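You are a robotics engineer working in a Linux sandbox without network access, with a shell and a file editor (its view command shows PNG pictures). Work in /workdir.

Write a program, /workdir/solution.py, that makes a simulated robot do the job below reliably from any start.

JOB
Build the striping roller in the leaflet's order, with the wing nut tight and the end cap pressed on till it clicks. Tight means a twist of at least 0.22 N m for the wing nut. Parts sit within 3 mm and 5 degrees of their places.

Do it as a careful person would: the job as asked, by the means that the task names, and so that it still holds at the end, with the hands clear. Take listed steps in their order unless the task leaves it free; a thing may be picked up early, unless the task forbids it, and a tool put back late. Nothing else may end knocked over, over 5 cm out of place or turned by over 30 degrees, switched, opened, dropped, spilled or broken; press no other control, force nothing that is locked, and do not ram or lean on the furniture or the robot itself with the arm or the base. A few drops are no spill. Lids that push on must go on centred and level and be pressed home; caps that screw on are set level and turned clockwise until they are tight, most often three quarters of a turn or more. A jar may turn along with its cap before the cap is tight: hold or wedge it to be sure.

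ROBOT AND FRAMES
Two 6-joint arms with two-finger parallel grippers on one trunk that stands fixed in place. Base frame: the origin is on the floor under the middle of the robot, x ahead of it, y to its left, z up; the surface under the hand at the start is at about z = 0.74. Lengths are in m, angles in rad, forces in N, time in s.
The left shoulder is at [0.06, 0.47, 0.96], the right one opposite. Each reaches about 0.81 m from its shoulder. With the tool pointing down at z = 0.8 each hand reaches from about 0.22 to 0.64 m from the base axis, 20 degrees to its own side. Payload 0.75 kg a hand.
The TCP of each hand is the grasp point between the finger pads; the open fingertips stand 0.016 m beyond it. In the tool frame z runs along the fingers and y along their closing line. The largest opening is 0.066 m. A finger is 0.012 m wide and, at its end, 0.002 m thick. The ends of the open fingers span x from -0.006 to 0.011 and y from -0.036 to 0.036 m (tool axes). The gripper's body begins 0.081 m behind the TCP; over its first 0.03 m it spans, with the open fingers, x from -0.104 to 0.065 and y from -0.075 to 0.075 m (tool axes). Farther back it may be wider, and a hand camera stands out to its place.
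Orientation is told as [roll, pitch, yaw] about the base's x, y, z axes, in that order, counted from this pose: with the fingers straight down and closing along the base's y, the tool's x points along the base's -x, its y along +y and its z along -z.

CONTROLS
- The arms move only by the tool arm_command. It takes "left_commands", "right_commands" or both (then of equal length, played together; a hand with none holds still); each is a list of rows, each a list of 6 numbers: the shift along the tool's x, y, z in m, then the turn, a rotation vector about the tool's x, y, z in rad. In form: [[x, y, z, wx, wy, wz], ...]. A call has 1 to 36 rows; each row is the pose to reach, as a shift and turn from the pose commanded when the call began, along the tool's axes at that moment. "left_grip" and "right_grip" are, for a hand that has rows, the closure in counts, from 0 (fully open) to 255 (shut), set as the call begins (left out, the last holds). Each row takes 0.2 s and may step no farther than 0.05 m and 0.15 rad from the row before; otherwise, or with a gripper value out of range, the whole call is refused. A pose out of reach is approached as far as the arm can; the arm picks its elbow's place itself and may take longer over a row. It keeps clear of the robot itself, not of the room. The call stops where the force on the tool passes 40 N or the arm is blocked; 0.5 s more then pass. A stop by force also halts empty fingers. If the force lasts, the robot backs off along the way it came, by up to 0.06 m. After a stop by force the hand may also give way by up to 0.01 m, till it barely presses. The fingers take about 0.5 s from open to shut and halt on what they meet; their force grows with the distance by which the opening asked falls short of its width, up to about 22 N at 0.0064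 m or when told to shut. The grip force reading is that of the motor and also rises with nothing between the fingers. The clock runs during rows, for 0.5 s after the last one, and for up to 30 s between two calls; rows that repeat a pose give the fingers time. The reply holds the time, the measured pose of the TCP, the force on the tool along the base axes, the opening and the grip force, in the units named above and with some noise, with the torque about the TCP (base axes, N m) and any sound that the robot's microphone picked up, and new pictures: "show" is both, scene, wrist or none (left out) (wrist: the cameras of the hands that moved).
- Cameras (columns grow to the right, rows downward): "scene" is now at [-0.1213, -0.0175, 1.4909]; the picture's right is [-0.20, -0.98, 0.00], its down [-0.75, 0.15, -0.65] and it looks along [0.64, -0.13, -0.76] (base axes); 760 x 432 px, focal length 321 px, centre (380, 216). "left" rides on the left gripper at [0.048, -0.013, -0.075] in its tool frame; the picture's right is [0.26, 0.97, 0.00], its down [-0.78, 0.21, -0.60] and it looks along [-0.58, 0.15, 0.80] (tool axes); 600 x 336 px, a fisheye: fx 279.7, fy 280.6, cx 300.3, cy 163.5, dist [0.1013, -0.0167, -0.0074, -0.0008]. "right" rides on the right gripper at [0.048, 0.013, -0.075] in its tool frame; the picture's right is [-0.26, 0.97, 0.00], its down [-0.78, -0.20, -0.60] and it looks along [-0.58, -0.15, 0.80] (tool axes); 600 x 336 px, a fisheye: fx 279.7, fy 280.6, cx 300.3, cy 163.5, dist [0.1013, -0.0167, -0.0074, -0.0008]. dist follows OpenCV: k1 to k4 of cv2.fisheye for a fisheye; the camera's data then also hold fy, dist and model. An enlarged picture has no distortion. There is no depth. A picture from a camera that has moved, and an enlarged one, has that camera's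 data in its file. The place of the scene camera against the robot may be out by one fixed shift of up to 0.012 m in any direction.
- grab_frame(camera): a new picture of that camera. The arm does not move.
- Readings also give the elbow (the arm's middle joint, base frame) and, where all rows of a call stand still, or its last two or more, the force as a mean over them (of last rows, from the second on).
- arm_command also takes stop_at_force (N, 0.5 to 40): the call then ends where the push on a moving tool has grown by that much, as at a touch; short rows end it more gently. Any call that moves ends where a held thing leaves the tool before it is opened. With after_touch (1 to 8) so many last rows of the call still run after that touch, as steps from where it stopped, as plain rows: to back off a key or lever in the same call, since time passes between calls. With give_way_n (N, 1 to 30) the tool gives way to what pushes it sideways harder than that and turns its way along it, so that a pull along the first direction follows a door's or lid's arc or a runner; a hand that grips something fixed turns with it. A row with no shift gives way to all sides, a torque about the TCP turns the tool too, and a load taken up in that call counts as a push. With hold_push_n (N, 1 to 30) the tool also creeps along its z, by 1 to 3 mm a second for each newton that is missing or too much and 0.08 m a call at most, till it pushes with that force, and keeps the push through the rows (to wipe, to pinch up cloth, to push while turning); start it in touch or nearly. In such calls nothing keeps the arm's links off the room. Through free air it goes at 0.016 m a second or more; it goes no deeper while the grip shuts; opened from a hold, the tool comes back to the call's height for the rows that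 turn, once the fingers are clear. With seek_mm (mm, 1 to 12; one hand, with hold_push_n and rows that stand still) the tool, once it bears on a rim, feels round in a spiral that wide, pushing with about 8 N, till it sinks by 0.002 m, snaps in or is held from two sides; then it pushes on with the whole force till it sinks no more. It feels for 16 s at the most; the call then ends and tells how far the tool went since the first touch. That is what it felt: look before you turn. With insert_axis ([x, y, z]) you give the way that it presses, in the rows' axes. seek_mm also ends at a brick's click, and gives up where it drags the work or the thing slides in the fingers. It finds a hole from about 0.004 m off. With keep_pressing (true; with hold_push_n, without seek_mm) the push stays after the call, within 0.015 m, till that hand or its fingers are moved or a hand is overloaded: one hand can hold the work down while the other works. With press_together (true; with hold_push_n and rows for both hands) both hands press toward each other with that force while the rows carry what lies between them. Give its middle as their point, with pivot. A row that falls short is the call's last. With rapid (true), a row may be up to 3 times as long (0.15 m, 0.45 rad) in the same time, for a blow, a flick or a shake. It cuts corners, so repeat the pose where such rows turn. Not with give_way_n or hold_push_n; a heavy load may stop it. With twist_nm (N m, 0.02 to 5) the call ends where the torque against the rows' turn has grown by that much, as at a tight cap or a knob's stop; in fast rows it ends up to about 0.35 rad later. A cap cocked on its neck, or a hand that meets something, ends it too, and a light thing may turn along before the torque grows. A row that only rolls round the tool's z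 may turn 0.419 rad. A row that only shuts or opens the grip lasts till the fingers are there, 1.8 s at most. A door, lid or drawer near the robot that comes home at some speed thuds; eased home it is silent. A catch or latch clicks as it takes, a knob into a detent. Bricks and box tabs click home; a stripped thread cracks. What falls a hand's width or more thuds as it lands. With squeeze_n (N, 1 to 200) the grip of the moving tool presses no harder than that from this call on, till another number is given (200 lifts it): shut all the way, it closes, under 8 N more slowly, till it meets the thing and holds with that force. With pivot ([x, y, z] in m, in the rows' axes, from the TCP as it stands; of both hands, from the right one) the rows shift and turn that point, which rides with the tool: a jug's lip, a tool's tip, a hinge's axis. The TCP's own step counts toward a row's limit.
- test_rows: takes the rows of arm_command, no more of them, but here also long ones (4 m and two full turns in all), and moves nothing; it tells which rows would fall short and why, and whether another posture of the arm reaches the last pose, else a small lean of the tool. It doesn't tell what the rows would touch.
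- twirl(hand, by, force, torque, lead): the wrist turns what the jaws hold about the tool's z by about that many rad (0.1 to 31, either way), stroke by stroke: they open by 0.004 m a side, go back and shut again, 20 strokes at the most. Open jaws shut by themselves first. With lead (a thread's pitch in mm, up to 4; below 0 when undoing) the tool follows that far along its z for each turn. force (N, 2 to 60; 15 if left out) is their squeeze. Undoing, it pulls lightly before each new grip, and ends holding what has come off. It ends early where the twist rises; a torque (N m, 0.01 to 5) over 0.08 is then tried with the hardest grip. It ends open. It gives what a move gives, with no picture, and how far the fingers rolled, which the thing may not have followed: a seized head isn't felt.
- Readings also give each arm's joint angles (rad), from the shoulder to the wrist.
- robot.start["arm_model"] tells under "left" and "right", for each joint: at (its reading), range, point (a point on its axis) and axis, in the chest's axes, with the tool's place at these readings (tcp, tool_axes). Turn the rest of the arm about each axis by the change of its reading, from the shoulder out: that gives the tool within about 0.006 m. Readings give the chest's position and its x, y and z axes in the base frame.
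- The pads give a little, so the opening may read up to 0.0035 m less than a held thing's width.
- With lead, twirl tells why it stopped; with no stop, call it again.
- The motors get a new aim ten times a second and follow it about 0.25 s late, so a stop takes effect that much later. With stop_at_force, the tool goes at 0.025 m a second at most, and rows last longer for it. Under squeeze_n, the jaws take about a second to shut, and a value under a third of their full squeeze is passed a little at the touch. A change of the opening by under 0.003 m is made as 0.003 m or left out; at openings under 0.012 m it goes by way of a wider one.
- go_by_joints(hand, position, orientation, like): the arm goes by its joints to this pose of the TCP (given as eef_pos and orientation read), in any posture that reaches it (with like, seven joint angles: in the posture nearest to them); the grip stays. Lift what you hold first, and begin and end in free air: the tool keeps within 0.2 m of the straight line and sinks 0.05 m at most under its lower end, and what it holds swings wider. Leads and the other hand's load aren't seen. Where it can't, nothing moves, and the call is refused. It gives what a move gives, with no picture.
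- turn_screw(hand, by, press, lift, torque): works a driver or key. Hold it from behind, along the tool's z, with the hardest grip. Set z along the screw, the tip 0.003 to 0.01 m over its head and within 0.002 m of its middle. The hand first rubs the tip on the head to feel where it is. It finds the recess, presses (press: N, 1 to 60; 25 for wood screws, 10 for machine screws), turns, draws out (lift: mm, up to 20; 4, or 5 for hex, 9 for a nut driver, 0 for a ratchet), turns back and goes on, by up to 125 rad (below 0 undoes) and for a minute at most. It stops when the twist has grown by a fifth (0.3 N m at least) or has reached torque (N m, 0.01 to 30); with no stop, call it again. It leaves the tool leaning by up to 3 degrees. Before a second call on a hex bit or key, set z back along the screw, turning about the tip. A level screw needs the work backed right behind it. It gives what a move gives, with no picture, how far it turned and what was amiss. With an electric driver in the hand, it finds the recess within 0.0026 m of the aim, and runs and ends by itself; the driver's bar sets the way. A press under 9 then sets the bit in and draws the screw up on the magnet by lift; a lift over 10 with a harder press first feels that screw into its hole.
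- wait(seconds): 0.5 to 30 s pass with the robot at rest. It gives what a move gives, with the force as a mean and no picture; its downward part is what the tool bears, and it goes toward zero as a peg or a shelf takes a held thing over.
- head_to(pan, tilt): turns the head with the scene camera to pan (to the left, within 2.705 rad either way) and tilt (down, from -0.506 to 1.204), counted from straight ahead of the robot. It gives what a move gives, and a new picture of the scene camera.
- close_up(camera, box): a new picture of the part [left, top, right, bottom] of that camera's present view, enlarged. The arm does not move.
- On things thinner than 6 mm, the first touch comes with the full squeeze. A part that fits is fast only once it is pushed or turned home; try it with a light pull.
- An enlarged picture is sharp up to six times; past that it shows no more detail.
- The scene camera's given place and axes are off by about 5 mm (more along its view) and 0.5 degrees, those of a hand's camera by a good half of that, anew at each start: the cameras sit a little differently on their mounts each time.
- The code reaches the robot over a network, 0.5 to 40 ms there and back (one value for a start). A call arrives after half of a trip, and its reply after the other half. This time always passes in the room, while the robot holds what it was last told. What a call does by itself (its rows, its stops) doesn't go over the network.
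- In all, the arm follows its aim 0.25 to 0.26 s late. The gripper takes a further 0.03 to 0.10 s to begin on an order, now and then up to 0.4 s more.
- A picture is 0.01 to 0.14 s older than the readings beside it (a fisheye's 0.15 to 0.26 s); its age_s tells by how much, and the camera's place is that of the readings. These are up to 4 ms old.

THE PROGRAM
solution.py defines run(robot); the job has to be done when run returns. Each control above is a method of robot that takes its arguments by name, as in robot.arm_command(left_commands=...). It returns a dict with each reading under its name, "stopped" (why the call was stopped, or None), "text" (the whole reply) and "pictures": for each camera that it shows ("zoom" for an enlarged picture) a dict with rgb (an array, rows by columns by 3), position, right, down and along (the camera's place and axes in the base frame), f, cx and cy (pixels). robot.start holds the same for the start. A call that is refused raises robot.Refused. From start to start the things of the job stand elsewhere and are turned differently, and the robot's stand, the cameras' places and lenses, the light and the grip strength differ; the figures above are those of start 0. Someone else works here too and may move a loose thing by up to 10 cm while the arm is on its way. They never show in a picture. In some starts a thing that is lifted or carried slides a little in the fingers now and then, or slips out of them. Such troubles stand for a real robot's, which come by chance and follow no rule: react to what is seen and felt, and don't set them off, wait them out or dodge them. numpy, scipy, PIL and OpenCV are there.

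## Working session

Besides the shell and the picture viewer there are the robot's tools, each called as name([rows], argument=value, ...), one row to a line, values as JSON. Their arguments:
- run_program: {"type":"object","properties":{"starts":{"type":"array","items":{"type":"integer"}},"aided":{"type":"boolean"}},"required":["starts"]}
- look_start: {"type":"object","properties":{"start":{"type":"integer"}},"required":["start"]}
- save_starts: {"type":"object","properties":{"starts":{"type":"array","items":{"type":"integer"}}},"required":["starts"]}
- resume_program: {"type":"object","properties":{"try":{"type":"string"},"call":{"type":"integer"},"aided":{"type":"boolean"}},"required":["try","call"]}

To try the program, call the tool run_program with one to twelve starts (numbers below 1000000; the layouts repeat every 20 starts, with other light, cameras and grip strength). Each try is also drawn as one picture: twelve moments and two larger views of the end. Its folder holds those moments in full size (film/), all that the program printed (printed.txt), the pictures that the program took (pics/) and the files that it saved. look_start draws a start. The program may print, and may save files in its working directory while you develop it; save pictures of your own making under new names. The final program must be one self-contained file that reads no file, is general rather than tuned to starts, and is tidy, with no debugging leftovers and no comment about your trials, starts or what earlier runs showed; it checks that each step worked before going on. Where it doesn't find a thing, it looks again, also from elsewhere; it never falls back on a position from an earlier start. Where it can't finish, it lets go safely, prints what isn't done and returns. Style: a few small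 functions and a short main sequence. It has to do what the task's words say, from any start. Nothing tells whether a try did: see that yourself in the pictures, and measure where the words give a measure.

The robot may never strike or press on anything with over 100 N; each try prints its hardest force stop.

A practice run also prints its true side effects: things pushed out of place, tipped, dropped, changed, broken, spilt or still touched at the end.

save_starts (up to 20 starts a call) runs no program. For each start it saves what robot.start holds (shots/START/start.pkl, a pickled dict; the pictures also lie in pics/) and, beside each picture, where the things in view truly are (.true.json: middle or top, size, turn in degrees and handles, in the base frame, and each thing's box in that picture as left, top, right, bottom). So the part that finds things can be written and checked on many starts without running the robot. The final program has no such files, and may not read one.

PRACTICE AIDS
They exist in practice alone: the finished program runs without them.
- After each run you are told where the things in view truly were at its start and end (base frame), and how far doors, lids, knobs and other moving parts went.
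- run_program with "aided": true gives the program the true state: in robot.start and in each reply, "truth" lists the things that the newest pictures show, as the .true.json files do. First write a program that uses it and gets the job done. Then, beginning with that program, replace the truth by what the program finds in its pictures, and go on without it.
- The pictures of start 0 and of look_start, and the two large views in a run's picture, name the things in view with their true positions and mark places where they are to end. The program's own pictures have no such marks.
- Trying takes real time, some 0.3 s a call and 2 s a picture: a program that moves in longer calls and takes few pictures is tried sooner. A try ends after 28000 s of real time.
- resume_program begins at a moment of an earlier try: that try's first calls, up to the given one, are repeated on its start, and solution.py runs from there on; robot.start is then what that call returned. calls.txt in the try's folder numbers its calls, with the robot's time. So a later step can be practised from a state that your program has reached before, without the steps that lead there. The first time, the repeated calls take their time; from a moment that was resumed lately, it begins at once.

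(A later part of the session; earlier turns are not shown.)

```bash
cd /workdir; ls; ls runs | tail -20; wc -l src/*.py; cat build.sh; cat src/a_shapes.py src/b_view.py
```

```text
build.sh
dev
pics
runs
shots
solution.py
src
start0
v
035_start13
035_start14
035_start15
035_start16
035_start17
037_start18
037_start19
037_start20
038_start18
038_start19
038_start20
038_start21
038_start22
038_start23
038_start24
038_start25
038_start26
038_start27
038_start28
038_start29
  163 src/a_shapes.py
  184 src/b_view.py
  111 src/c_scene.py
  202 src/d_arm.py
  187 src/e_hand.py
  140 src/f_fetch.py
  181 src/g_mount.py
  112 src/h_nut.py
   21 src/i_run.py
 1301 total
cd /workdir; cat src/*.py "$@" > solution.py; python3 -m pyflakes solution.py 2>/dev/null; cd /tmp && python3 -c "exec(open('/workdir/solution.py').read())"
"""Builds the striping roller: rings and spacers onto the axle, then the wing nut and the end cap.

The arms' readings are off by many millimetres, so the scene camera only tells roughly where things
lie. Every fine move goes by the hand cameras, which fit the outlines of parts, axle and fingers.
The right hand mounts all parts. The left hand passes on what lies too far away and watches the axle
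from the side. Lengths are in metres and angles in degrees, unless a comment says otherwise.
"""
import re
from collections import namedtuple
from contextlib import suppress
from copy import copy

import cv2
import numpy as np
from scipy.ndimage import gaussian_filter1d
from scipy.spatial import ConvexHull
from scipy.spatial.transform import Rotation

LEAFLET = ["end disc", "narrow ring", "short spacer", "narrow ring", "long spacer", "wide ring",
           "long spacer", "narrow ring", "short spacer", "narrow ring", "end disc", "wing nut", "end cap"]

BOARD_Z = 0.752  # top of the parts board
AXLE_HEIGHT = 0.175  # the axle's tip over the board
AXLE_LENGTH = 0.163  # from its collar to its tip
HANDLE_HEIGHT = 0.075  # the handle's middle over the board
HANDLE_TO_AXLE = 0.125
PITCH = 0.00125
TILT = 45  # the hands lean this far from upright, or they would not reach the axle
STEEP = 5  # the left hand's lean when it has to turn the wing nut
CARRY_Z = BOARD_Z + AXLE_HEIGHT + 0.045
UP = np.array([0.0, 0.0, 1.0])


class Hitch(Exception):
    """A step went wrong and may be tried again. A second argument is a thing that was not found."""


class Stop(Hitch):
    """A move ended early."""


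def unit(v):
    return v / np.linalg.norm(v, axis=-1, keepdims=True)


def turn(vector):
    return Rotation.from_rotvec(vector).as_matrix()


def rotvec(matrix):
    return Rotation.from_matrix(matrix).as_rotvec()


def wrap(angle):
    """The angle of a line, between -90 and 90 degrees."""
    return (angle + 90) % 180 - 90


def heading(v):
    return np.degrees(np.arctan2(v[1], v[0]))


def distance_to(points, a, b):
    """From the points to the line that runs from a to b."""
    share = np.clip((points - a) @ (b - a) / ((b - a) @ (b - a) + 1e-12), 0, 1)
    return np.linalg.norm(points - a - share[..., None] * (b - a), axis=-1)


# ---------------------------------------------------------------------------------------- shapes
# A shape gives points and tangents of the edges that an eye sees. Shapes are drawn up in mm.

def segments(lines, count):
    lines = np.array(lines, float) / 1000
    share = (np.arange(count)[:, None] + 0.5) / count
    points = np.vstack([a + (b - a) * share for a, b in lines])
    return points, np.repeat(unit(lines[:, 1] - lines[:, 0]), count, axis=0)


class Wire:
    """Edges that do not depend on the point of view."""

    def __init__(self, points, tangents):
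        self.points, self.tangents = points, tangents

    def edges(self, eye):
        return self.points, self.tangents


class Turned:
    """A round part: its side from z to z, and its front arcs and whole circles as (radius, z)."""

    def __init__(self, radius, side, arcs=(), circles=()):
        self.radius, self.side, self.arcs, self.circles = radius, side, arcs, circles

    def edges(self, eye):
        facing = np.arctan2(eye[1], eye[0])
        half = np.arccos(min(0.99, self.radius / 1000 / np.hypot(*eye[:2])))
        sides = [[(self.radius * np.cos(a), self.radius * np.sin(a), z) for z in self.side]
                 for a in (facing - half, facing + half)]
        pieces = [segments(sides, int(8 + 0.6 * np.ptp(self.side)))]
        for span, curves in ((half, self.arcs), (np.pi, self.circles)):
            for r, z in curves:
                count = int(8 + 2.2 * span * r ** 0.75)
                a = facing + span * ((2 * np.arange(count) + 1) / count - 1)
                pieces.append((np.c_[r * np.cos(a), r * np.sin(a), np.full(count, z)] / 1000,
                               np.c_[-np.sin(a), np.cos(a), 0 * a]))
        return [np.vstack(column) for column in zip(*pieces)]


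class WingNut(Turned):
    """A hub with two wings along x; hub, wings and axle hide each other."""
    WING = [(8.8, 9.6), (8.8, 2.2), (13.9, 3.3), (21, 11.2), (20, 17.3), (13.2, 17.3), (7.8, 10.3)]
    BOUNDS = ConvexHull(WING).equations

    def edges(self, eye):
        faces = [[(end * r, y, z) for r, z in pair]
                 for end in (-1, 1) for y in (-1.8, 1.8) for pair in zip(self.WING, self.WING[1:])]
        corners = [[(end * r, y, z) for y in (-1.8, 1.8)] for end in (-1, 1) for r, z in self.WING[3:6]]
        points, tangents = map(np.vstack, zip(super().edges(eye), segments(faces, 4), segments(corners, 2)))
        rays = 1000 * points + unit(eye - points) * np.arange(0.8, 40)[:, None, None]
        x, y, z = np.abs(rays[..., 0]), np.abs(rays[..., 1]), rays[..., 2]
        hub = (np.hypot(x, y) < 8.6) & (z > 0.3) & (z < 10)
        axle = (np.hypot(x, y) < 4) & (z < 20)
        wings = (y < 1.75) & (np.dstack([x, z, np.ones_like(x)]) @ self.BOUNDS.T < -0.05).all(axis=2)
        seen = ~(hub | axle | wings).any(axis=0)
        return points[seen], tangents[seen]


def ring(radius, height, chamfer, hub=()):
    return Turned(radius, (chamfer, height - chamfer),
                  arcs=[(radius, height - chamfer), (radius, chamfer), (radius - chamfer, 0)],
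                  circles=[(radius - chamfer, height), (4.4, height - 0.6), *((r, height) for r in hub)])


def rod(length, with_tip=True):
    """The top of the axle, with its origin at the tip."""
    tip = ([(4, -1.7), (4, -26)][:1 + (length > 0.026)], [(3, 0)]) if with_tip else ()
    return Turned(4, (-1000 * min(length, 0.06), -1.7), *tip)


# The ends of the open fingers in tool axes, from the middle between their lower corners.
FINGERS = Wire(*segments([[(x, side * (33 + y), z) for x, y, z in line] for side in (-1, 1) for line in (
    [(0, 1.5, 0), (1, 8.5, -11)], [(0, 0, 0), (-9.7, 0, -0.2)], [(-9.7, 0, -0.2), (-15, 1.3, -13.8)])], 12))

# Colours are logarithms of red, green and blue against those of the board.
WHITE, HOLE, GREEN = (0.03, 0.13, 0.38), (-0.6, -0.5, -0.3), (-1.07, -0.61, -0.53)
Part = namedtuple("Part", "radius height colour shape")
PARTS = {
    "end disc": Part(0.017, 0.008, WHITE, ring(17, 8, 0.7)),
    "narrow ring": Part(0.023, 0.011, (0.02, -0.02, -0.35), ring(23, 11, 1.5, hub=[11.4])),
    "wide ring": Part(0.023, 0.026, (-0.65, -0.27, 0.19), ring(23, 26, 1.5, hub=[11.4])),
    "short spacer": Part(0.012, 0.009, (-1.03, -0.94, -0.74), ring(12, 9, 0.7)),
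    "long spacer": Part(0.012, 0.016, (-0.14, -0.61, -0.48), ring(12, 16, 0.7)),
    "wing nut": Part(0.009, 0.0104, (-0.44, -0.39, -0.21),
                     WingNut(9, (0.8, 9.6), [(9, 9.6), (9, 0.8)], [(8.3, 10.4), (5, 10.4)])),
    "end cap": Part(0.008, 0.0136, (0.01, -0.24, -0.47), Turned(8, (0.5, 13.6), [(8, 13.6), (8, 8.7), (8, 0.4)])),
}


def span_of(name):
    return 0.021 if name == "wing nut" else PARTS[name].radius


# -------------------------------------------------------------------------------------- pictures

Fit = namedtuple("Fit", "score at axes")  # score: about the share of the edges that were found
FREE, STIFF = 0.002, 0.04  # how firmly a fit keeps to the turn that it began with


def score_of(fit):
    return fit.score


class View:
    """An enlarged picture, in which shapes are fitted to edges."""

    def __init__(self, picture):
        self.eye = np.array(picture["position"])
        self.axes = np.array([picture["right"], picture["down"], picture["along"]])
        self.focal, self.centre = picture["f"], np.array([picture["cx"], picture["cy"]])
        self.sharp = np.log(picture["rgb"].astype(np.float32) + 30)
        self.smooth = cv2.GaussianBlur(self.sharp, (0, 0), 1.2)

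    def pixel(self, points):
        d = (points - self.eye) @ self.axes.T
        return self.centre + self.focal * d[..., :2] / d[..., 2:]

    def shows(self, pixels):
        return ((pixels > 3) & (pixels < np.array(self.sharp.shape[1::-1]) - 4)).all(axis=-1)

    @staticmethod
    def sample(image, pixels):
        return cv2.remap(image, pixels.astype(np.float32), None, cv2.INTER_LINEAR, borderMode=cv2.BORDER_REPLICATE)

    def without(self, backdrop):
        """This view with everything blurred that an earlier one from the same place has shown too."""
        grid = np.dstack(np.meshgrid(*map(np.arange, self.sharp.shape[1::-1])))
        far = self.eye + np.dstack([(grid - self.centre) / self.focal, np.ones(grid.shape[:2])]) @ self.axes
        before = backdrop.sample(backdrop.smooth, backdrop.pixel(far))
        before += np.median((self.smooth - before)[::8, ::8], axis=(0, 1))
        alike = np.clip(self.smooth, cv2.erode(before, np.ones((7, 7))), cv2.dilate(before, np.ones((7, 7))))
        new = np.clip(np.linalg.norm(self.smooth - alike, axis=2, keepdims=True) / 0.08 - 0.6, 0, 1)
        view = copy(self)
        view.smooth = new * self.smooth + (1 - new) * cv2.blur(before, (61, 61))
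        return view

    def follow(self, backdrop, axle):
        """Moves the axle sideways to where its top looks as it did in an earlier view from the same place."""
        side = unit(np.cross(axle.axes[:, 2], axle.at - self.eye))
        across, down = np.arange(-70, 71) / 10000, np.linspace(0.005, 0.015, 40)
        strip = axle.at + across[:, None] * side - down[:, None, None] * axle.axes[:, 2]
        now, before = (view.sample(view.smooth, view.pixel(strip)).mean(axis=0) for view in (self, backdrop))
        misfits = [np.var(now[i:i + 81] - before[30:111], axis=0).sum() for i in range(61)]
        alike = min(misfits) < 0.2 * np.var(before[30:111], axis=0).sum()
        return axle._replace(at=axle.at + alike * across[40 + np.argmin(misfits)] * side)

    def outline(self, shape, at, axes):
        """The shape's edge points as offsets from its origin and as pixels, and their normals."""
        points, tangents = shape.edges((self.eye - at) @ axes)
        offsets = points @ axes.T
        pixels = self.pixel(at + offsets)
        along = unit(self.pixel(at + offsets + 1e-4 * tangents @ axes.T) - pixels)
        return offsets, pixels, np.c_[-along[:, 1], along[:, 0]]

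    def uncovered(self, shape, at, axes, inside):
        """The shape without the edges behind a body; inside tells it for points in the shape's axes."""
        eye = (self.eye - at) @ axes
        points, tangents = shape.edges(eye)
        seen = ~inside(points + unit(eye - points) * np.arange(0, 0.06, 0.001)[:, None, None]).any(axis=0)
        return Wire(points[seen], tangents[seen])

    def lattice(self, at, across, deep, layers=5):
        """Places around at: a millimetre apart across the line of sight, in a few layers along it."""
        sight = at - self.eye
        side = unit(np.cross(sight, UP))
        steps = np.arange(-across, across + 1e-9, 0.001)
        a, b, d = (g.reshape(-1, 1) for g in np.meshgrid(steps, steps, np.linspace(-deep, deep, layers)))
        return self.eye + (sight + a * side + b * np.cross(unit(sight), side)) * (1 + d / np.linalg.norm(sight))

    def edge_maps(self, scale):
        """How near each pixel is to an edge, for each of twelve directions."""
        small = cv2.resize(self.smooth, None, fx=scale, fy=scale, interpolation=cv2.INTER_AREA)
        gx, gy = cv2.Sobel(small, -1, 1, 0) / 8, cv2.Sobel(small, -1, 0, 1) / 8
        power = np.array([((gx * np.cos(a) + gy * np.sin(a)) ** 2).sum(axis=2) for a in np.arange(12) * np.pi / 12])
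        top = power.max(axis=0)
        edges = ((power > 0.88 * top) * top / (top + 0.035 ** 2)).astype(np.float32)
        maps = np.array([cv2.GaussianBlur(cv2.dilate(e, np.ones((3, 3))), (0, 0), 1.2) for e in edges])
        maps[:, [0, -1]] = maps[:, :, [0, -1]] = 0
        return maps

    def search(self, shape, places, turns, keep=6):
        """The best few of all these places and turns."""
        middle = places.mean(axis=0)
        scale = min(1, 2500 * np.linalg.norm(middle - self.eye) / self.focal)
        maps = self.edge_maps(scale)
        seen = ((places - self.eye) @ self.axes.T).astype(np.float32)[:, None]
        centre = ((self.centre + 0.5) * scale).astype(np.float32)
        scores = []
        for axes in turns:
            offsets, _, normals = (column[::2] for column in self.outline(shape, middle, axes))
            direction = np.round(np.arctan2(normals[:, 1], normals[:, 0]) * 12 / np.pi).astype(int) % 12
            offsets = (offsets @ self.axes.T).astype(np.float32)
            zoom = np.float32(self.focal * scale) / (seen[..., 2] + offsets[:, 2])
            u, v = (np.clip((seen[..., i] + offsets[:, i]) * zoom + centre[i], 0, maps.shape[2 - i] - 1).astype(np.int32)
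                    for i in (0, 1))
            scores.append(maps[direction, v, u].mean(axis=1))
        best, which, fits = np.max(scores, axis=0), np.argmax(scores, axis=0), []
        for _ in range(keep):
            i = best.argmax()
            fits.append(Fit(best[i], places[i], turns[which[i]]))
            best[np.linalg.norm(places - places[i], axis=1) < 0.0032] = -1
        return fits

    def nearest_edges(self, pixels, normals, reach):
        """How far along each normal the likeliest edge lies, and its weight."""
        steps = np.arange(-int(2.5 * reach) - 2, int(2.5 * reach) + 3)
        profile = self.sample(self.smooth, pixels[:, None] + normals[:, None] * steps[:, None])
        slope = np.linalg.norm(profile[:, 2:] - profile[:, :-2], axis=2) / 2
        before, here, after = slope[:, :-2], slope[:, 1:-1], slope[:, 2:]
        peak = (here > before) & (here >= after)
        offset = steps[2:-2] + peak * 0.5 * (before - after) / np.minimum(before + after - 2 * here, -1e-9)
        weight = peak * here ** 2 / (here ** 2 + 0.02 ** 2) * np.exp(-0.5 * (offset / reach) ** 2)
        return offset[np.arange(len(offset)), weight.argmax(axis=1)], weight.max(axis=1)

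    def refine(self, shape, first, stiffness):
        """Pulls the shape onto the edges near it."""
        _, at, axes = first
        for reach in np.geomspace(0.001, 0.00012, 12):
            offsets, pixels, normals = self.outline(shape, at, axes)
            scale = self.focal / np.linalg.norm(at - self.eye)
            error, weight = self.nearest_edges(pixels, normals, max(reach * scale, 1))
            inside = self.shows(pixels)
            weight = weight * inside
            moves = [*np.eye(3), *(np.cross(axis, offsets) for axis in np.eye(3))]
            slopes = np.array([((self.pixel(at + offsets + 1e-5 * m) - pixels) * normals).sum(axis=1) * 1e5
                               for m in moves])
            prior = (np.r_[[0.01] * 3, np.ones(3) * stiffness] * scale) ** 2
            back = np.r_[first.at - at, rotvec(first.axes @ axes.T)]
            step = np.linalg.solve(slopes * weight @ slopes.T + np.diag(prior), slopes @ (weight * error) + prior * back)
            at, axes = at + step[:3], turn(step[3:]) @ axes
        return Fit(weight.sum() / max(inside.sum(), 0.6 * len(weight)), at, axes)

    def best(self, shape, places, turns, stiffness=FREE):
        return max((self.refine(shape, fit, stiffness) for fit in self.search(shape, places, turns)), key=score_of)

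    def locate(self, shape, at, axes, across, deep=None, leans=(0,), spins=(0,), stiffness=FREE):
        """The best fit within across and deep of this pose, leaning (in rad) and spun as listed."""
        ahead = unit((at - self.eye) * [1, 1, 0])
        turns = [turn(a * ahead + b * np.cross(ahead, UP)) @ axes @ turn(np.radians(spin) * UP)
                 for a in leans for b in leans for spin in spins]
        return self.best(shape, self.lattice(at, across, deep or across), turns, stiffness)

    def coloured_as(self, part, fit):
        """Whether the fit's top is as warm or as cold in colour as the part, which tells parts of one width apart."""
        a, r = np.linspace(0, 2 * np.pi, 30), 0.75 * part.radius
        top = fit.at + np.c_[r * np.cos(a), r * np.sin(a), np.full(30, part.height)] @ fit.axes.T
        red, _, blue = np.median(self.sample(self.smooth, self.pixel(top)[None])[0], axis=0)
        return red - blue > 0.22 if part.colour[0] > part.colour[2] else red - blue < 0.4

    def onto_thread(self, fit):
        """Moves a rod's tip to the distance and height at which the thread's ripple shows."""
        eye = (self.eye - fit.at) @ fit.axes
        around = np.arctan2(eye[1], eye[0]) + np.linspace(-0.7, 0.7, 7)[:, None]
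        z = np.arange(-0.07, 0.04, 0.0002)
        front = np.stack(np.broadcast_arrays(0.004 * np.cos(around), 0.004 * np.sin(around), z), axis=-1)
        shade = self.sample(self.sharp, self.pixel(fit.at + front @ fit.axes.T)).mean(axis=(0, 2))
        scales = np.arange(0.8, 1.25, 0.005)
        waves = (shade - gaussian_filter1d(shade, 4)) * np.exp(2j * np.pi * z * scales[:, None] / PITCH)
        best = np.abs(waves.sum(axis=1)).argmax()
        ripple = np.abs(gaussian_filter1d(waves[best], 6))
        length = int(122 / scales[best])
        window = np.r_[-np.ones(40), np.ones(length), -np.ones(40)]
        match = np.correlate(ripple / (ripple + 0.3 * ripple.max() + 1e-9) - 0.3, window, "valid") / len(window)
        tip = fit.at + (z[match.argmax() + 40 + length] + 0.0017) * fit.axes[:, 2]
        return Fit(match.max(), self.eye + (tip - self.eye) * scales[best], fit.axes)

    def locate_axle(self, at, axes, within, leans, bare):
        """The axle's tip, and whether its thread was seen."""
        shape, ahead = rod(bare), unit((at - self.eye) * [1, 1, 0])
        fits = self.search(shape, self.lattice(at, within, within, 9), [turn(a * ahead) @ axes for a in leans])
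        thread = max(map(self.onto_thread, fits), key=score_of)
        if thread.score < 0.26:
            return max((self.refine(shape, fit, STIFF) for fit in fits), key=score_of), False
        turns = [turn(a * ahead) @ thread.axes for a in (-0.02, 0, 0.02)]
        return self.best(shape, self.lattice(thread.at, 0.002, 0.001), turns, STIFF), True
```

```bash
cd /workdir; cat src/c_scene.py src/d_arm.py
```

```text
# ------------------------------------------------------------------------------ the scene camera

CELL = 0.002  # size of a pixel in the plan of the table
PLAN = np.dstack(np.meshgrid(np.arange(0.05, 0.95, CELL), np.arange(-0.6, 0.6, CELL), indexing="ij"))
TINT = np.float32([[0.33, 0.33, 0.33], [2.0, -2.0, 0], [0, 1.6, -1.6]]).T  # makes hue count more than shade
HEAD_POSES = [(0.0, 0.8), (0.0, 1.05), (0.35, 0.85), (-0.35, 0.85)]  # pan and tilt in rad
Thing = namedtuple("Thing", "name at radius height score")


def plan_of(view):
    """The picture laid onto the board's plane, the colours of its ground, and where the board is."""
    pixels = view.pixel(np.dstack([PLAN, np.full(PLAN.shape[:2], BOARD_Z)]))
    plan, shown = view.sample(view.sharp, pixels), view.shows(pixels)
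    ground = cv2.medianBlur(np.uint8(100 * (plan - 3.3)), 51) / np.float32(100) + np.float32(3.305)
    wood = cv2.blur((2 * ground[..., 0] - ground[..., 2]) * shown, (61, 61))
    seed = np.unravel_index(wood.argmax(), wood.shape)
    alike = np.uint8(shown & (np.linalg.norm((ground - ground[seed]) @ TINT, axis=2) < 0.33))
    regions = cv2.connectedComponents(cv2.erode(alike, np.ones((7, 7))))[1]
    board = cv2.fillConvexPoly(0 * alike, cv2.convexHull(cv2.findNonZero(np.uint8(regions == regions[seed]))), 1)
    return np.where(shown[..., None], plan, ground) @ TINT, ground @ TINT, board > 0


def slant_at(view, at):
    """How far the plan shifts a point here for each metre of its height."""
    return (at[:2] - view.eye[:2]) / (view.eye[2] - BOARD_Z)


def sprite(strokes):
    """A small plan painted with round strokes (from, to, radius, colour), and the area that counts."""
    half = int(max(np.abs([a, b]).max() + radius for a, b, radius, _ in strokes) / CELL) + 4
    grid = np.dstack(np.mgrid[-half:half + 1, -half:half + 1]) * CELL
    image, area = np.zeros((*grid.shape[:2], 3)), np.zeros(grid.shape[:2])
    for a, b, radius, colour in strokes:
        depth = radius - distance_to(grid, a, b)
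        image += np.clip(0.5 + depth / CELL, 0, 1)[..., None] * (colour @ TINT - image)
        area = np.maximum(area, depth > -0.007)
    return cv2.GaussianBlur(np.float32(image), (0, 0), 0.6), np.float32(area)


def best_match(plan, cell, sprites):
    """How well (0 to 1), where near this cell and by which sprite the plan is matched best."""
    found = []
    for index, (image, area) in enumerate(sprites):
        size = len(image) + 20
        patch = cv2.getRectSubPix(plan, (size, size), (float(cell[1]), float(cell[0])))
        overlap, own = cv2.matchTemplate(patch, image, cv2.TM_CCORR), (image ** 2).sum()
        there = cv2.matchTemplate((patch ** 2).sum(axis=2), area, cv2.TM_CCORR)
        gain = np.clip(overlap / own, 0.7, 1.4)
        _, score, _, (j, i) = cv2.minMaxLoc(2 * gain * overlap / (there + gain ** 2 * own))
        found.append((score, PLAN[tuple(cell)] + CELL * np.array([i - 10, j - 10]), index))
    return max(found, key=lambda match: match[0])


def part_sprites(name, slant):
    """How the part may look in the plan, about its middle."""
    part = PARTS[name]
    top = part.height / 2 * slant
    strokes = [(-top, top, part.radius, np.array(part.colour) - 0.25), (top, top, part.radius, part.colour)]
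    if name.endswith("ring"):
        strokes.append((top, top, 0.0114, WHITE))
    if name != "end cap":
        strokes.append((top, top, 0.0042, HOLE))
    if name != "wing nut":
        return [sprite(strokes)]
    wings = [0.017 * np.array([np.cos(a), np.sin(a)]) for a in np.radians(np.arange(0, 180, 20))]
    return [sprite([(top - w, top + w, 0.004, part.colour)] + strokes) for w in wings]


def find_parts(view, frame):
    """What may be loose parts on the board. A place can have several names; all but the best count less."""
    plan, ground, board = plan_of(view)
    plan -= ground
    for piece in frame:
        shade = piece.at[:2], piece.at[:2] + piece.height * slant_at(view, piece.at)
        board &= distance_to(PLAN, *shade) > piece.radius + 0.012
    unusual = cv2.GaussianBlur(np.linalg.norm(plan, axis=2), (0, 0), 5)
    things = []
    for cell in np.argwhere(board & (unusual > 0.08) & (unusual == cv2.dilate(unusual, np.ones((7, 7))))):
        slant = slant_at(view, PLAN[tuple(cell)])
        for name, part in PARTS.items():
            score, at, _ = best_match(plan, cell, part_sprites(name, slant))
            things.append(Thing(name, np.r_[at - part.height / 2 * slant, BOARD_Z], part.radius, part.height, score))
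    rivals = [max(other.score for other in things if overlap(thing, other)) for thing in things]
    things = [thing._replace(score=thing.score - 0.2 * (thing.score < best)) for thing, best in zip(things, rivals)]
    return [thing for thing in things if thing.score > 0.3]


def overlap(one, other):
    return np.linalg.norm(one.at - other.at) < max(one.radius, other.radius) + 0.012


def find_frame(view):
    """The frame as a row of upright pieces, the axle first; empty if it is not seen."""
    plan, _, board = plan_of(view)
    plan -= np.median(plan[board], axis=0)
    near = cv2.dilate(np.uint8(board), np.ones((41, 41)))
    green = cv2.GaussianBlur(np.exp(-((plan - GREEN @ TINT) ** 2).sum(axis=2) / 0.2), (0, 0), 12) * near
    ways = [np.array([np.cos(a), np.sin(a)]) for a in np.radians(np.arange(0, 180, 5))]
    score, at, way = best_match(plan, np.unravel_index(green.argmax(), green.shape),
                                [sprite([(-0.05 * w, 0.05 * w, 0.016, GREEN)]) for w in ways])
    handle = np.r_[at - HANDLE_HEIGHT * slant_at(view, at), BOARD_Z + AXLE_HEIGHT]
    around = np.array([(x, y, 0) for x in range(-20, 21) for y in range(-20, 21)]) / 1000
    ends = np.vstack([handle + np.r_[side * HANDLE_TO_AXLE * ways[way], 0] + around for side in (-1, 1)])
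    axle = view.search(Turned(4, (-1000 * AXLE_LENGTH, 0)), ends, [np.eye(3)], keep=1)[0]
    if score < 0.4 or axle.score < 0.4:
        return []
    foot, toward = axle.at - AXLE_HEIGHT * UP, unit(handle - axle.at)
    return [Thing("axle", foot, 0.025, AXLE_HEIGHT, axle.score)] + [
        Thing("handle", foot + d * toward, 0.02, HANDLE_HEIGHT + 0.02, score) for d in np.arange(0.03, 0.19, 0.025)]


# ------------------------------------------------------------------------------------------ arms

DOWN = np.diag([-1.0, 1.0, -1.0])  # the tool's axes at zero roll, pitch and yaw
JOINTS = [0, 1, 3, 4, 5, 6]  # the readings that belong to real joints
SIDEWAYS = [0, 3, 5]  # the joints that take the tool out of the arm's upright plane
SOFTNESS = np.array([2.7, 2.7, 2.7, 8, 8, 8]) / 1000  # rad per N m
OPEN, SHUT = 0, 255


def aim(azimuth, tilt, roll=0):
    """Tool axes for fingers that lean outward along azimuth."""
    return turn(np.radians(azimuth) * UP) @ turn([0, -np.radians(tilt), 0]) @ DOWN @ turn(np.radians(roll) * UP)


class Linkage:
    """The geometry of one arm. Joint angles q are in rad."""

    def __init__(self, start, side):
        model, chest = start["arm_model"][side], np.array(start["chest position"])
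        self.rest, self.points, self.axes = (np.array(model[key])[JOINTS] for key in ("at", "point", "axis"))
        self.points, self.axes = self.points + chest, unit(self.axes)
        self.tcp = model["tcp"] + chest
        self.tool = Rotation.from_matrix(np.transpose(model["tool_axes"])).as_matrix()

    def forward(self, q):
        """The tool's place and axes, then the joints' places and axes."""
        rotation, shift, points, axes = np.eye(3), np.zeros(3), [], []
        for point, axis, step in zip(self.points, self.axes, turn(self.axes * (q - self.rest)[:, None])):
            points.append(rotation @ point + shift)
            axes.append(rotation @ axis)
            shift, rotation = shift + rotation @ (point - step @ point), rotation @ step
        return rotation @ self.tcp + shift, rotation @ self.tool, np.array(points), np.array(axes)

    def jacobian(self, q):
        at, _, points, axes = self.forward(q)
        return np.vstack([np.cross(axes, at - points).T, axes.T])

    def inverse(self, at, axes, q, upright=True):
        """The joint angles near q for this pose; upright keeps the forearm from rolling."""
        free = np.array([1, 1, 1, not upright, 1, 1])
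        q, weights = q * free, np.repeat([1, 0.2], 3)
        for _ in range(60):
            here, facing = self.forward(q)[:2]
            error = weights * np.r_[at - here, rotvec(axes @ facing.T)]
            slopes = weights[:, None] * self.jacobian(q) * free
            step = np.linalg.solve(slopes.T @ slopes + 1e-7 * np.eye(6), slopes.T @ error)
            q = q + step / max(1, np.abs(step).max() / 0.3)
            if np.abs(step).max() < 1e-5:
                break
        if np.abs(error).max() > 0.001 or q[2] < 0.25:
            raise Hitch("a place is out of reach")
        return q

    def order_for(self, q, lag):
        """What to command so that the soft joints come to rest at q; lag is the sign of their last move."""
        tcp, _, points, axes = self.forward(q)
        shoulder, elbow, wrist = points[[1, 2, 4]]
        masses = [(0.79, 0.3 * shoulder + 0.7 * elbow), (0.74, (elbow + wrist) / 2), (0.115, wrist),
                  (0.65, (wrist + tcp) / 2)]
        upper, lower = (sum(np.cross(at - points[j], -9.81 * kg * UP) @ axes[j] for kg, at in masses[j - 1:])
                        for j in (1, 2))
        sag = np.array([0, 4 + 2.17 * upper, 2.6 * lower, 0, 1.5, 0])
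        friction = np.array([2 + 0.2 * upper, 3.5 + 1.65 * upper, 2.2 * lower, 0, 2.5, 0])
        return q + (friction * lag - sag) / 1000


class Arm:
    """Moves one arm so that its readings end up where they are wanted."""

    def __init__(self, robot, side):
        self.robot, self.side, self.linkage = robot, side, Linkage(robot.start, side)
        self.shoulder = self.linkage.points[1]
        self.read(robot.start)
        self.goal, self.sent = self.at, (self.at, self.axes)
        self.order, self.lag, self.tilt, self.roll = self.q, np.zeros(6), 0, 0
        self.clicked = False

    def read(self, reply):
        self.at, self.width = np.array(reply[self.side + "_eef_pos"]), reply[self.side + "_gripper_width"]
        self.axes = Rotation.from_euler("xyz", reply[self.side + "_orientation"]).as_matrix() @ DOWN
        self.torque = np.array(reply[self.side + "_wrist_torque"])
        q = np.array(reply[self.side + "_joint angles"])[JOINTS]
        slopes = self.linkage.jacobian(q)[:3]
        error = self.at - self.linkage.forward(q)[0]
        self.q = q + np.linalg.solve(slopes.T @ slopes + 1e-3 * np.eye(6), slopes.T @ error)

    def call(self, control, **arguments):
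        try:
            reply = getattr(self.robot, control)(**arguments)
        except self.robot.Refused as refusal:
            raise Hitch(f"a move was refused ({refusal})") from None
        self.read(reply)
        self.clicked |= bool(re.search("heard:.*(click|snap)", reply["text"]))
        if reply["stopped"] or "out of reach" in reply["text"]:
            self.sent = self.at, self.axes
            raise Stop(reply["stopped"] or "a move fell short")

    def distance(self, at):
        return np.hypot(*(at - self.shoulder)[:2])

    def outward(self, at):
        return unit((at - self.shoulder) * [1, 1, 0])

    def azimuth(self, at):
        return heading(at - self.shoulder)

    def solve(self, at, tilt, roll, q):
        return self.linkage.inverse(at, aim(self.azimuth(at), tilt, roll), q)

    def send(self, poses, grip=None, **options):
        """Commands these poses in rows of a lawful length."""
        rows = [self.sent]
        for at, axes in poses:
            before, facing = rows[-1]
            spin = rotvec(facing.T @ axes)
            count = int(max(np.linalg.norm(at - before) / 0.048, np.linalg.norm(spin) / 0.145)) + 1
            rows += [(before + t * (at - before), facing @ turn(t * spin)) for t in np.arange(1, count + 1) / count]
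        if grip is not None:
            options[self.side + "_grip"] = grip
        for first in range(1, len(rows), 36):
            (before, facing), batch = self.sent, rows[first:first + 36]
            options[self.side + "_commands"] = [np.r_[(at - before) @ facing, rotvec(facing.T @ axes)].tolist()
                                                for at, axes in batch]
            self.call("arm_command", **options)
            self.sent = batch[-1]

    def play(self, path, planar=False, pause=0, **options):
        """Goes through these joint angles after a pause of some rows; planar allows no move sideways."""
        q, lag, orders = self.q, self.lag, []
        for goal in path:
            before, lag = lag, np.clip(lag + (goal - q) / 0.0007, -1, 1)
            if not orders and np.abs(lag - before)[1:3].max() > 0.5:
                orders.append(self.linkage.order_for(q, lag))
            q = goal
            orders.append(self.linkage.order_for(q, lag))
        orders = np.array(orders + orders[-1:])
        if planar:
            orders[:, SIDEWAYS], lag[0] = self.order[SIDEWAYS], self.lag[0]
        self.order, self.lag = orders[-1], lag
        self.send([self.sent] * pause + [self.linkage.forward(order)[:2] for order in orders], **options)

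    def line(self, at, tilt=None, roll=None, step=0.03, **options):
        """Goes straight to this place and eases in."""
        start = np.r_[self.at, self.tilt, self.roll]
        end = np.r_[at, self.tilt if tilt is None else tilt, self.roll if roll is None else roll]
        length = np.linalg.norm(at - self.at)
        count = int(max(length / step, np.abs(end - start)[3:].max() / 6)) + 1
        rows = [*range(1, count), *([count - 0.4, count - 0.1] if length / count > 0.004 else []), count]
        path = [self.q]
        for row in rows:
            pose = start + (end - start) * row / count
            path.append(self.solve(pose[:3], *pose[3:], path[-1]))
        self.goal, self.tilt, self.roll = end[:3], *end[3:]
        self.play(path[1:], **options)

    def nudge(self, shift, **options):
        self.line(self.goal + shift, **options)

    def jump(self, q):
        """Goes to these joint angles, whatever was commanded before."""
        self.lag = np.sign(q - self.q)
        self.order, like = self.linkage.order_for(q, self.lag), np.zeros(7)
        like[JOINTS] = self.order
        at, axes = self.linkage.forward(self.order)[:2]
        angles = Rotation.from_matrix(axes @ DOWN).as_euler("xyz")
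        self.call("go_by_joints", hand=self.side, position=at.tolist(), orientation=angles.tolist(), like=like.tolist())
        self.goal, self.sent = self.at, (at, axes)

    def jump_to(self, at, tilt=TILT):
        swing = np.radians(self.azimuth(at)) * self.linkage.axes[0, 2]
        self.jump(self.solve(at, tilt, 0, np.array([swing, 0.4, 1.5, 0, 0.6, 0])))
        self.goal, self.tilt, self.roll = at, tilt, 0

    def settle(self, at):
        """Comes to within a millimetre of this place: first from above in the arm's plane, then sideways."""
        out, self.goal = self.outward(at), at
        for attempt in range(8):
            error = at - self.at
            if abs(error @ out) < 0.0007 and abs(error[2]) < 0.002:
                break
            self.goal = self.goal + 0.4 * (attempt > 0) * (error @ out * out + error[2] * UP)
            self.play([self.solve(self.goal + h * UP, self.tilt, self.roll, self.q) for h in (0.004, 0.002, 0.0006, 0)],
                      planar=True)
        for _ in range(12):
            error = np.radians(self.azimuth(at) - self.azimuth(self.at)) * self.linkage.axes[0, 2]
            if abs(error) * self.distance(at) < 0.0005:
                break
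            way = np.sign(error)
            self.order[0] += way * max(0.6 * abs(error), 0.0006) + (way - self.lag[0]) * 0.0012
            self.lag[0] = way
            self.send([self.linkage.forward(self.order)[:2]])

    def push(self, force):
        """Leads the soft joints beyond their last order, so that the tool presses with about this force."""
        order = self.order + SOFTNESS * (force @ self.linkage.jacobian(self.q)[:3])
        before, (at, axes) = self.sent[0], self.linkage.forward(order)[:2]
        self.send([(before + t * (at - before), axes) for t in (0.33, 0.67, 1, 1)])

    def grip(self, closure):
        self.send([self.sent] * 4, grip=closure)
```

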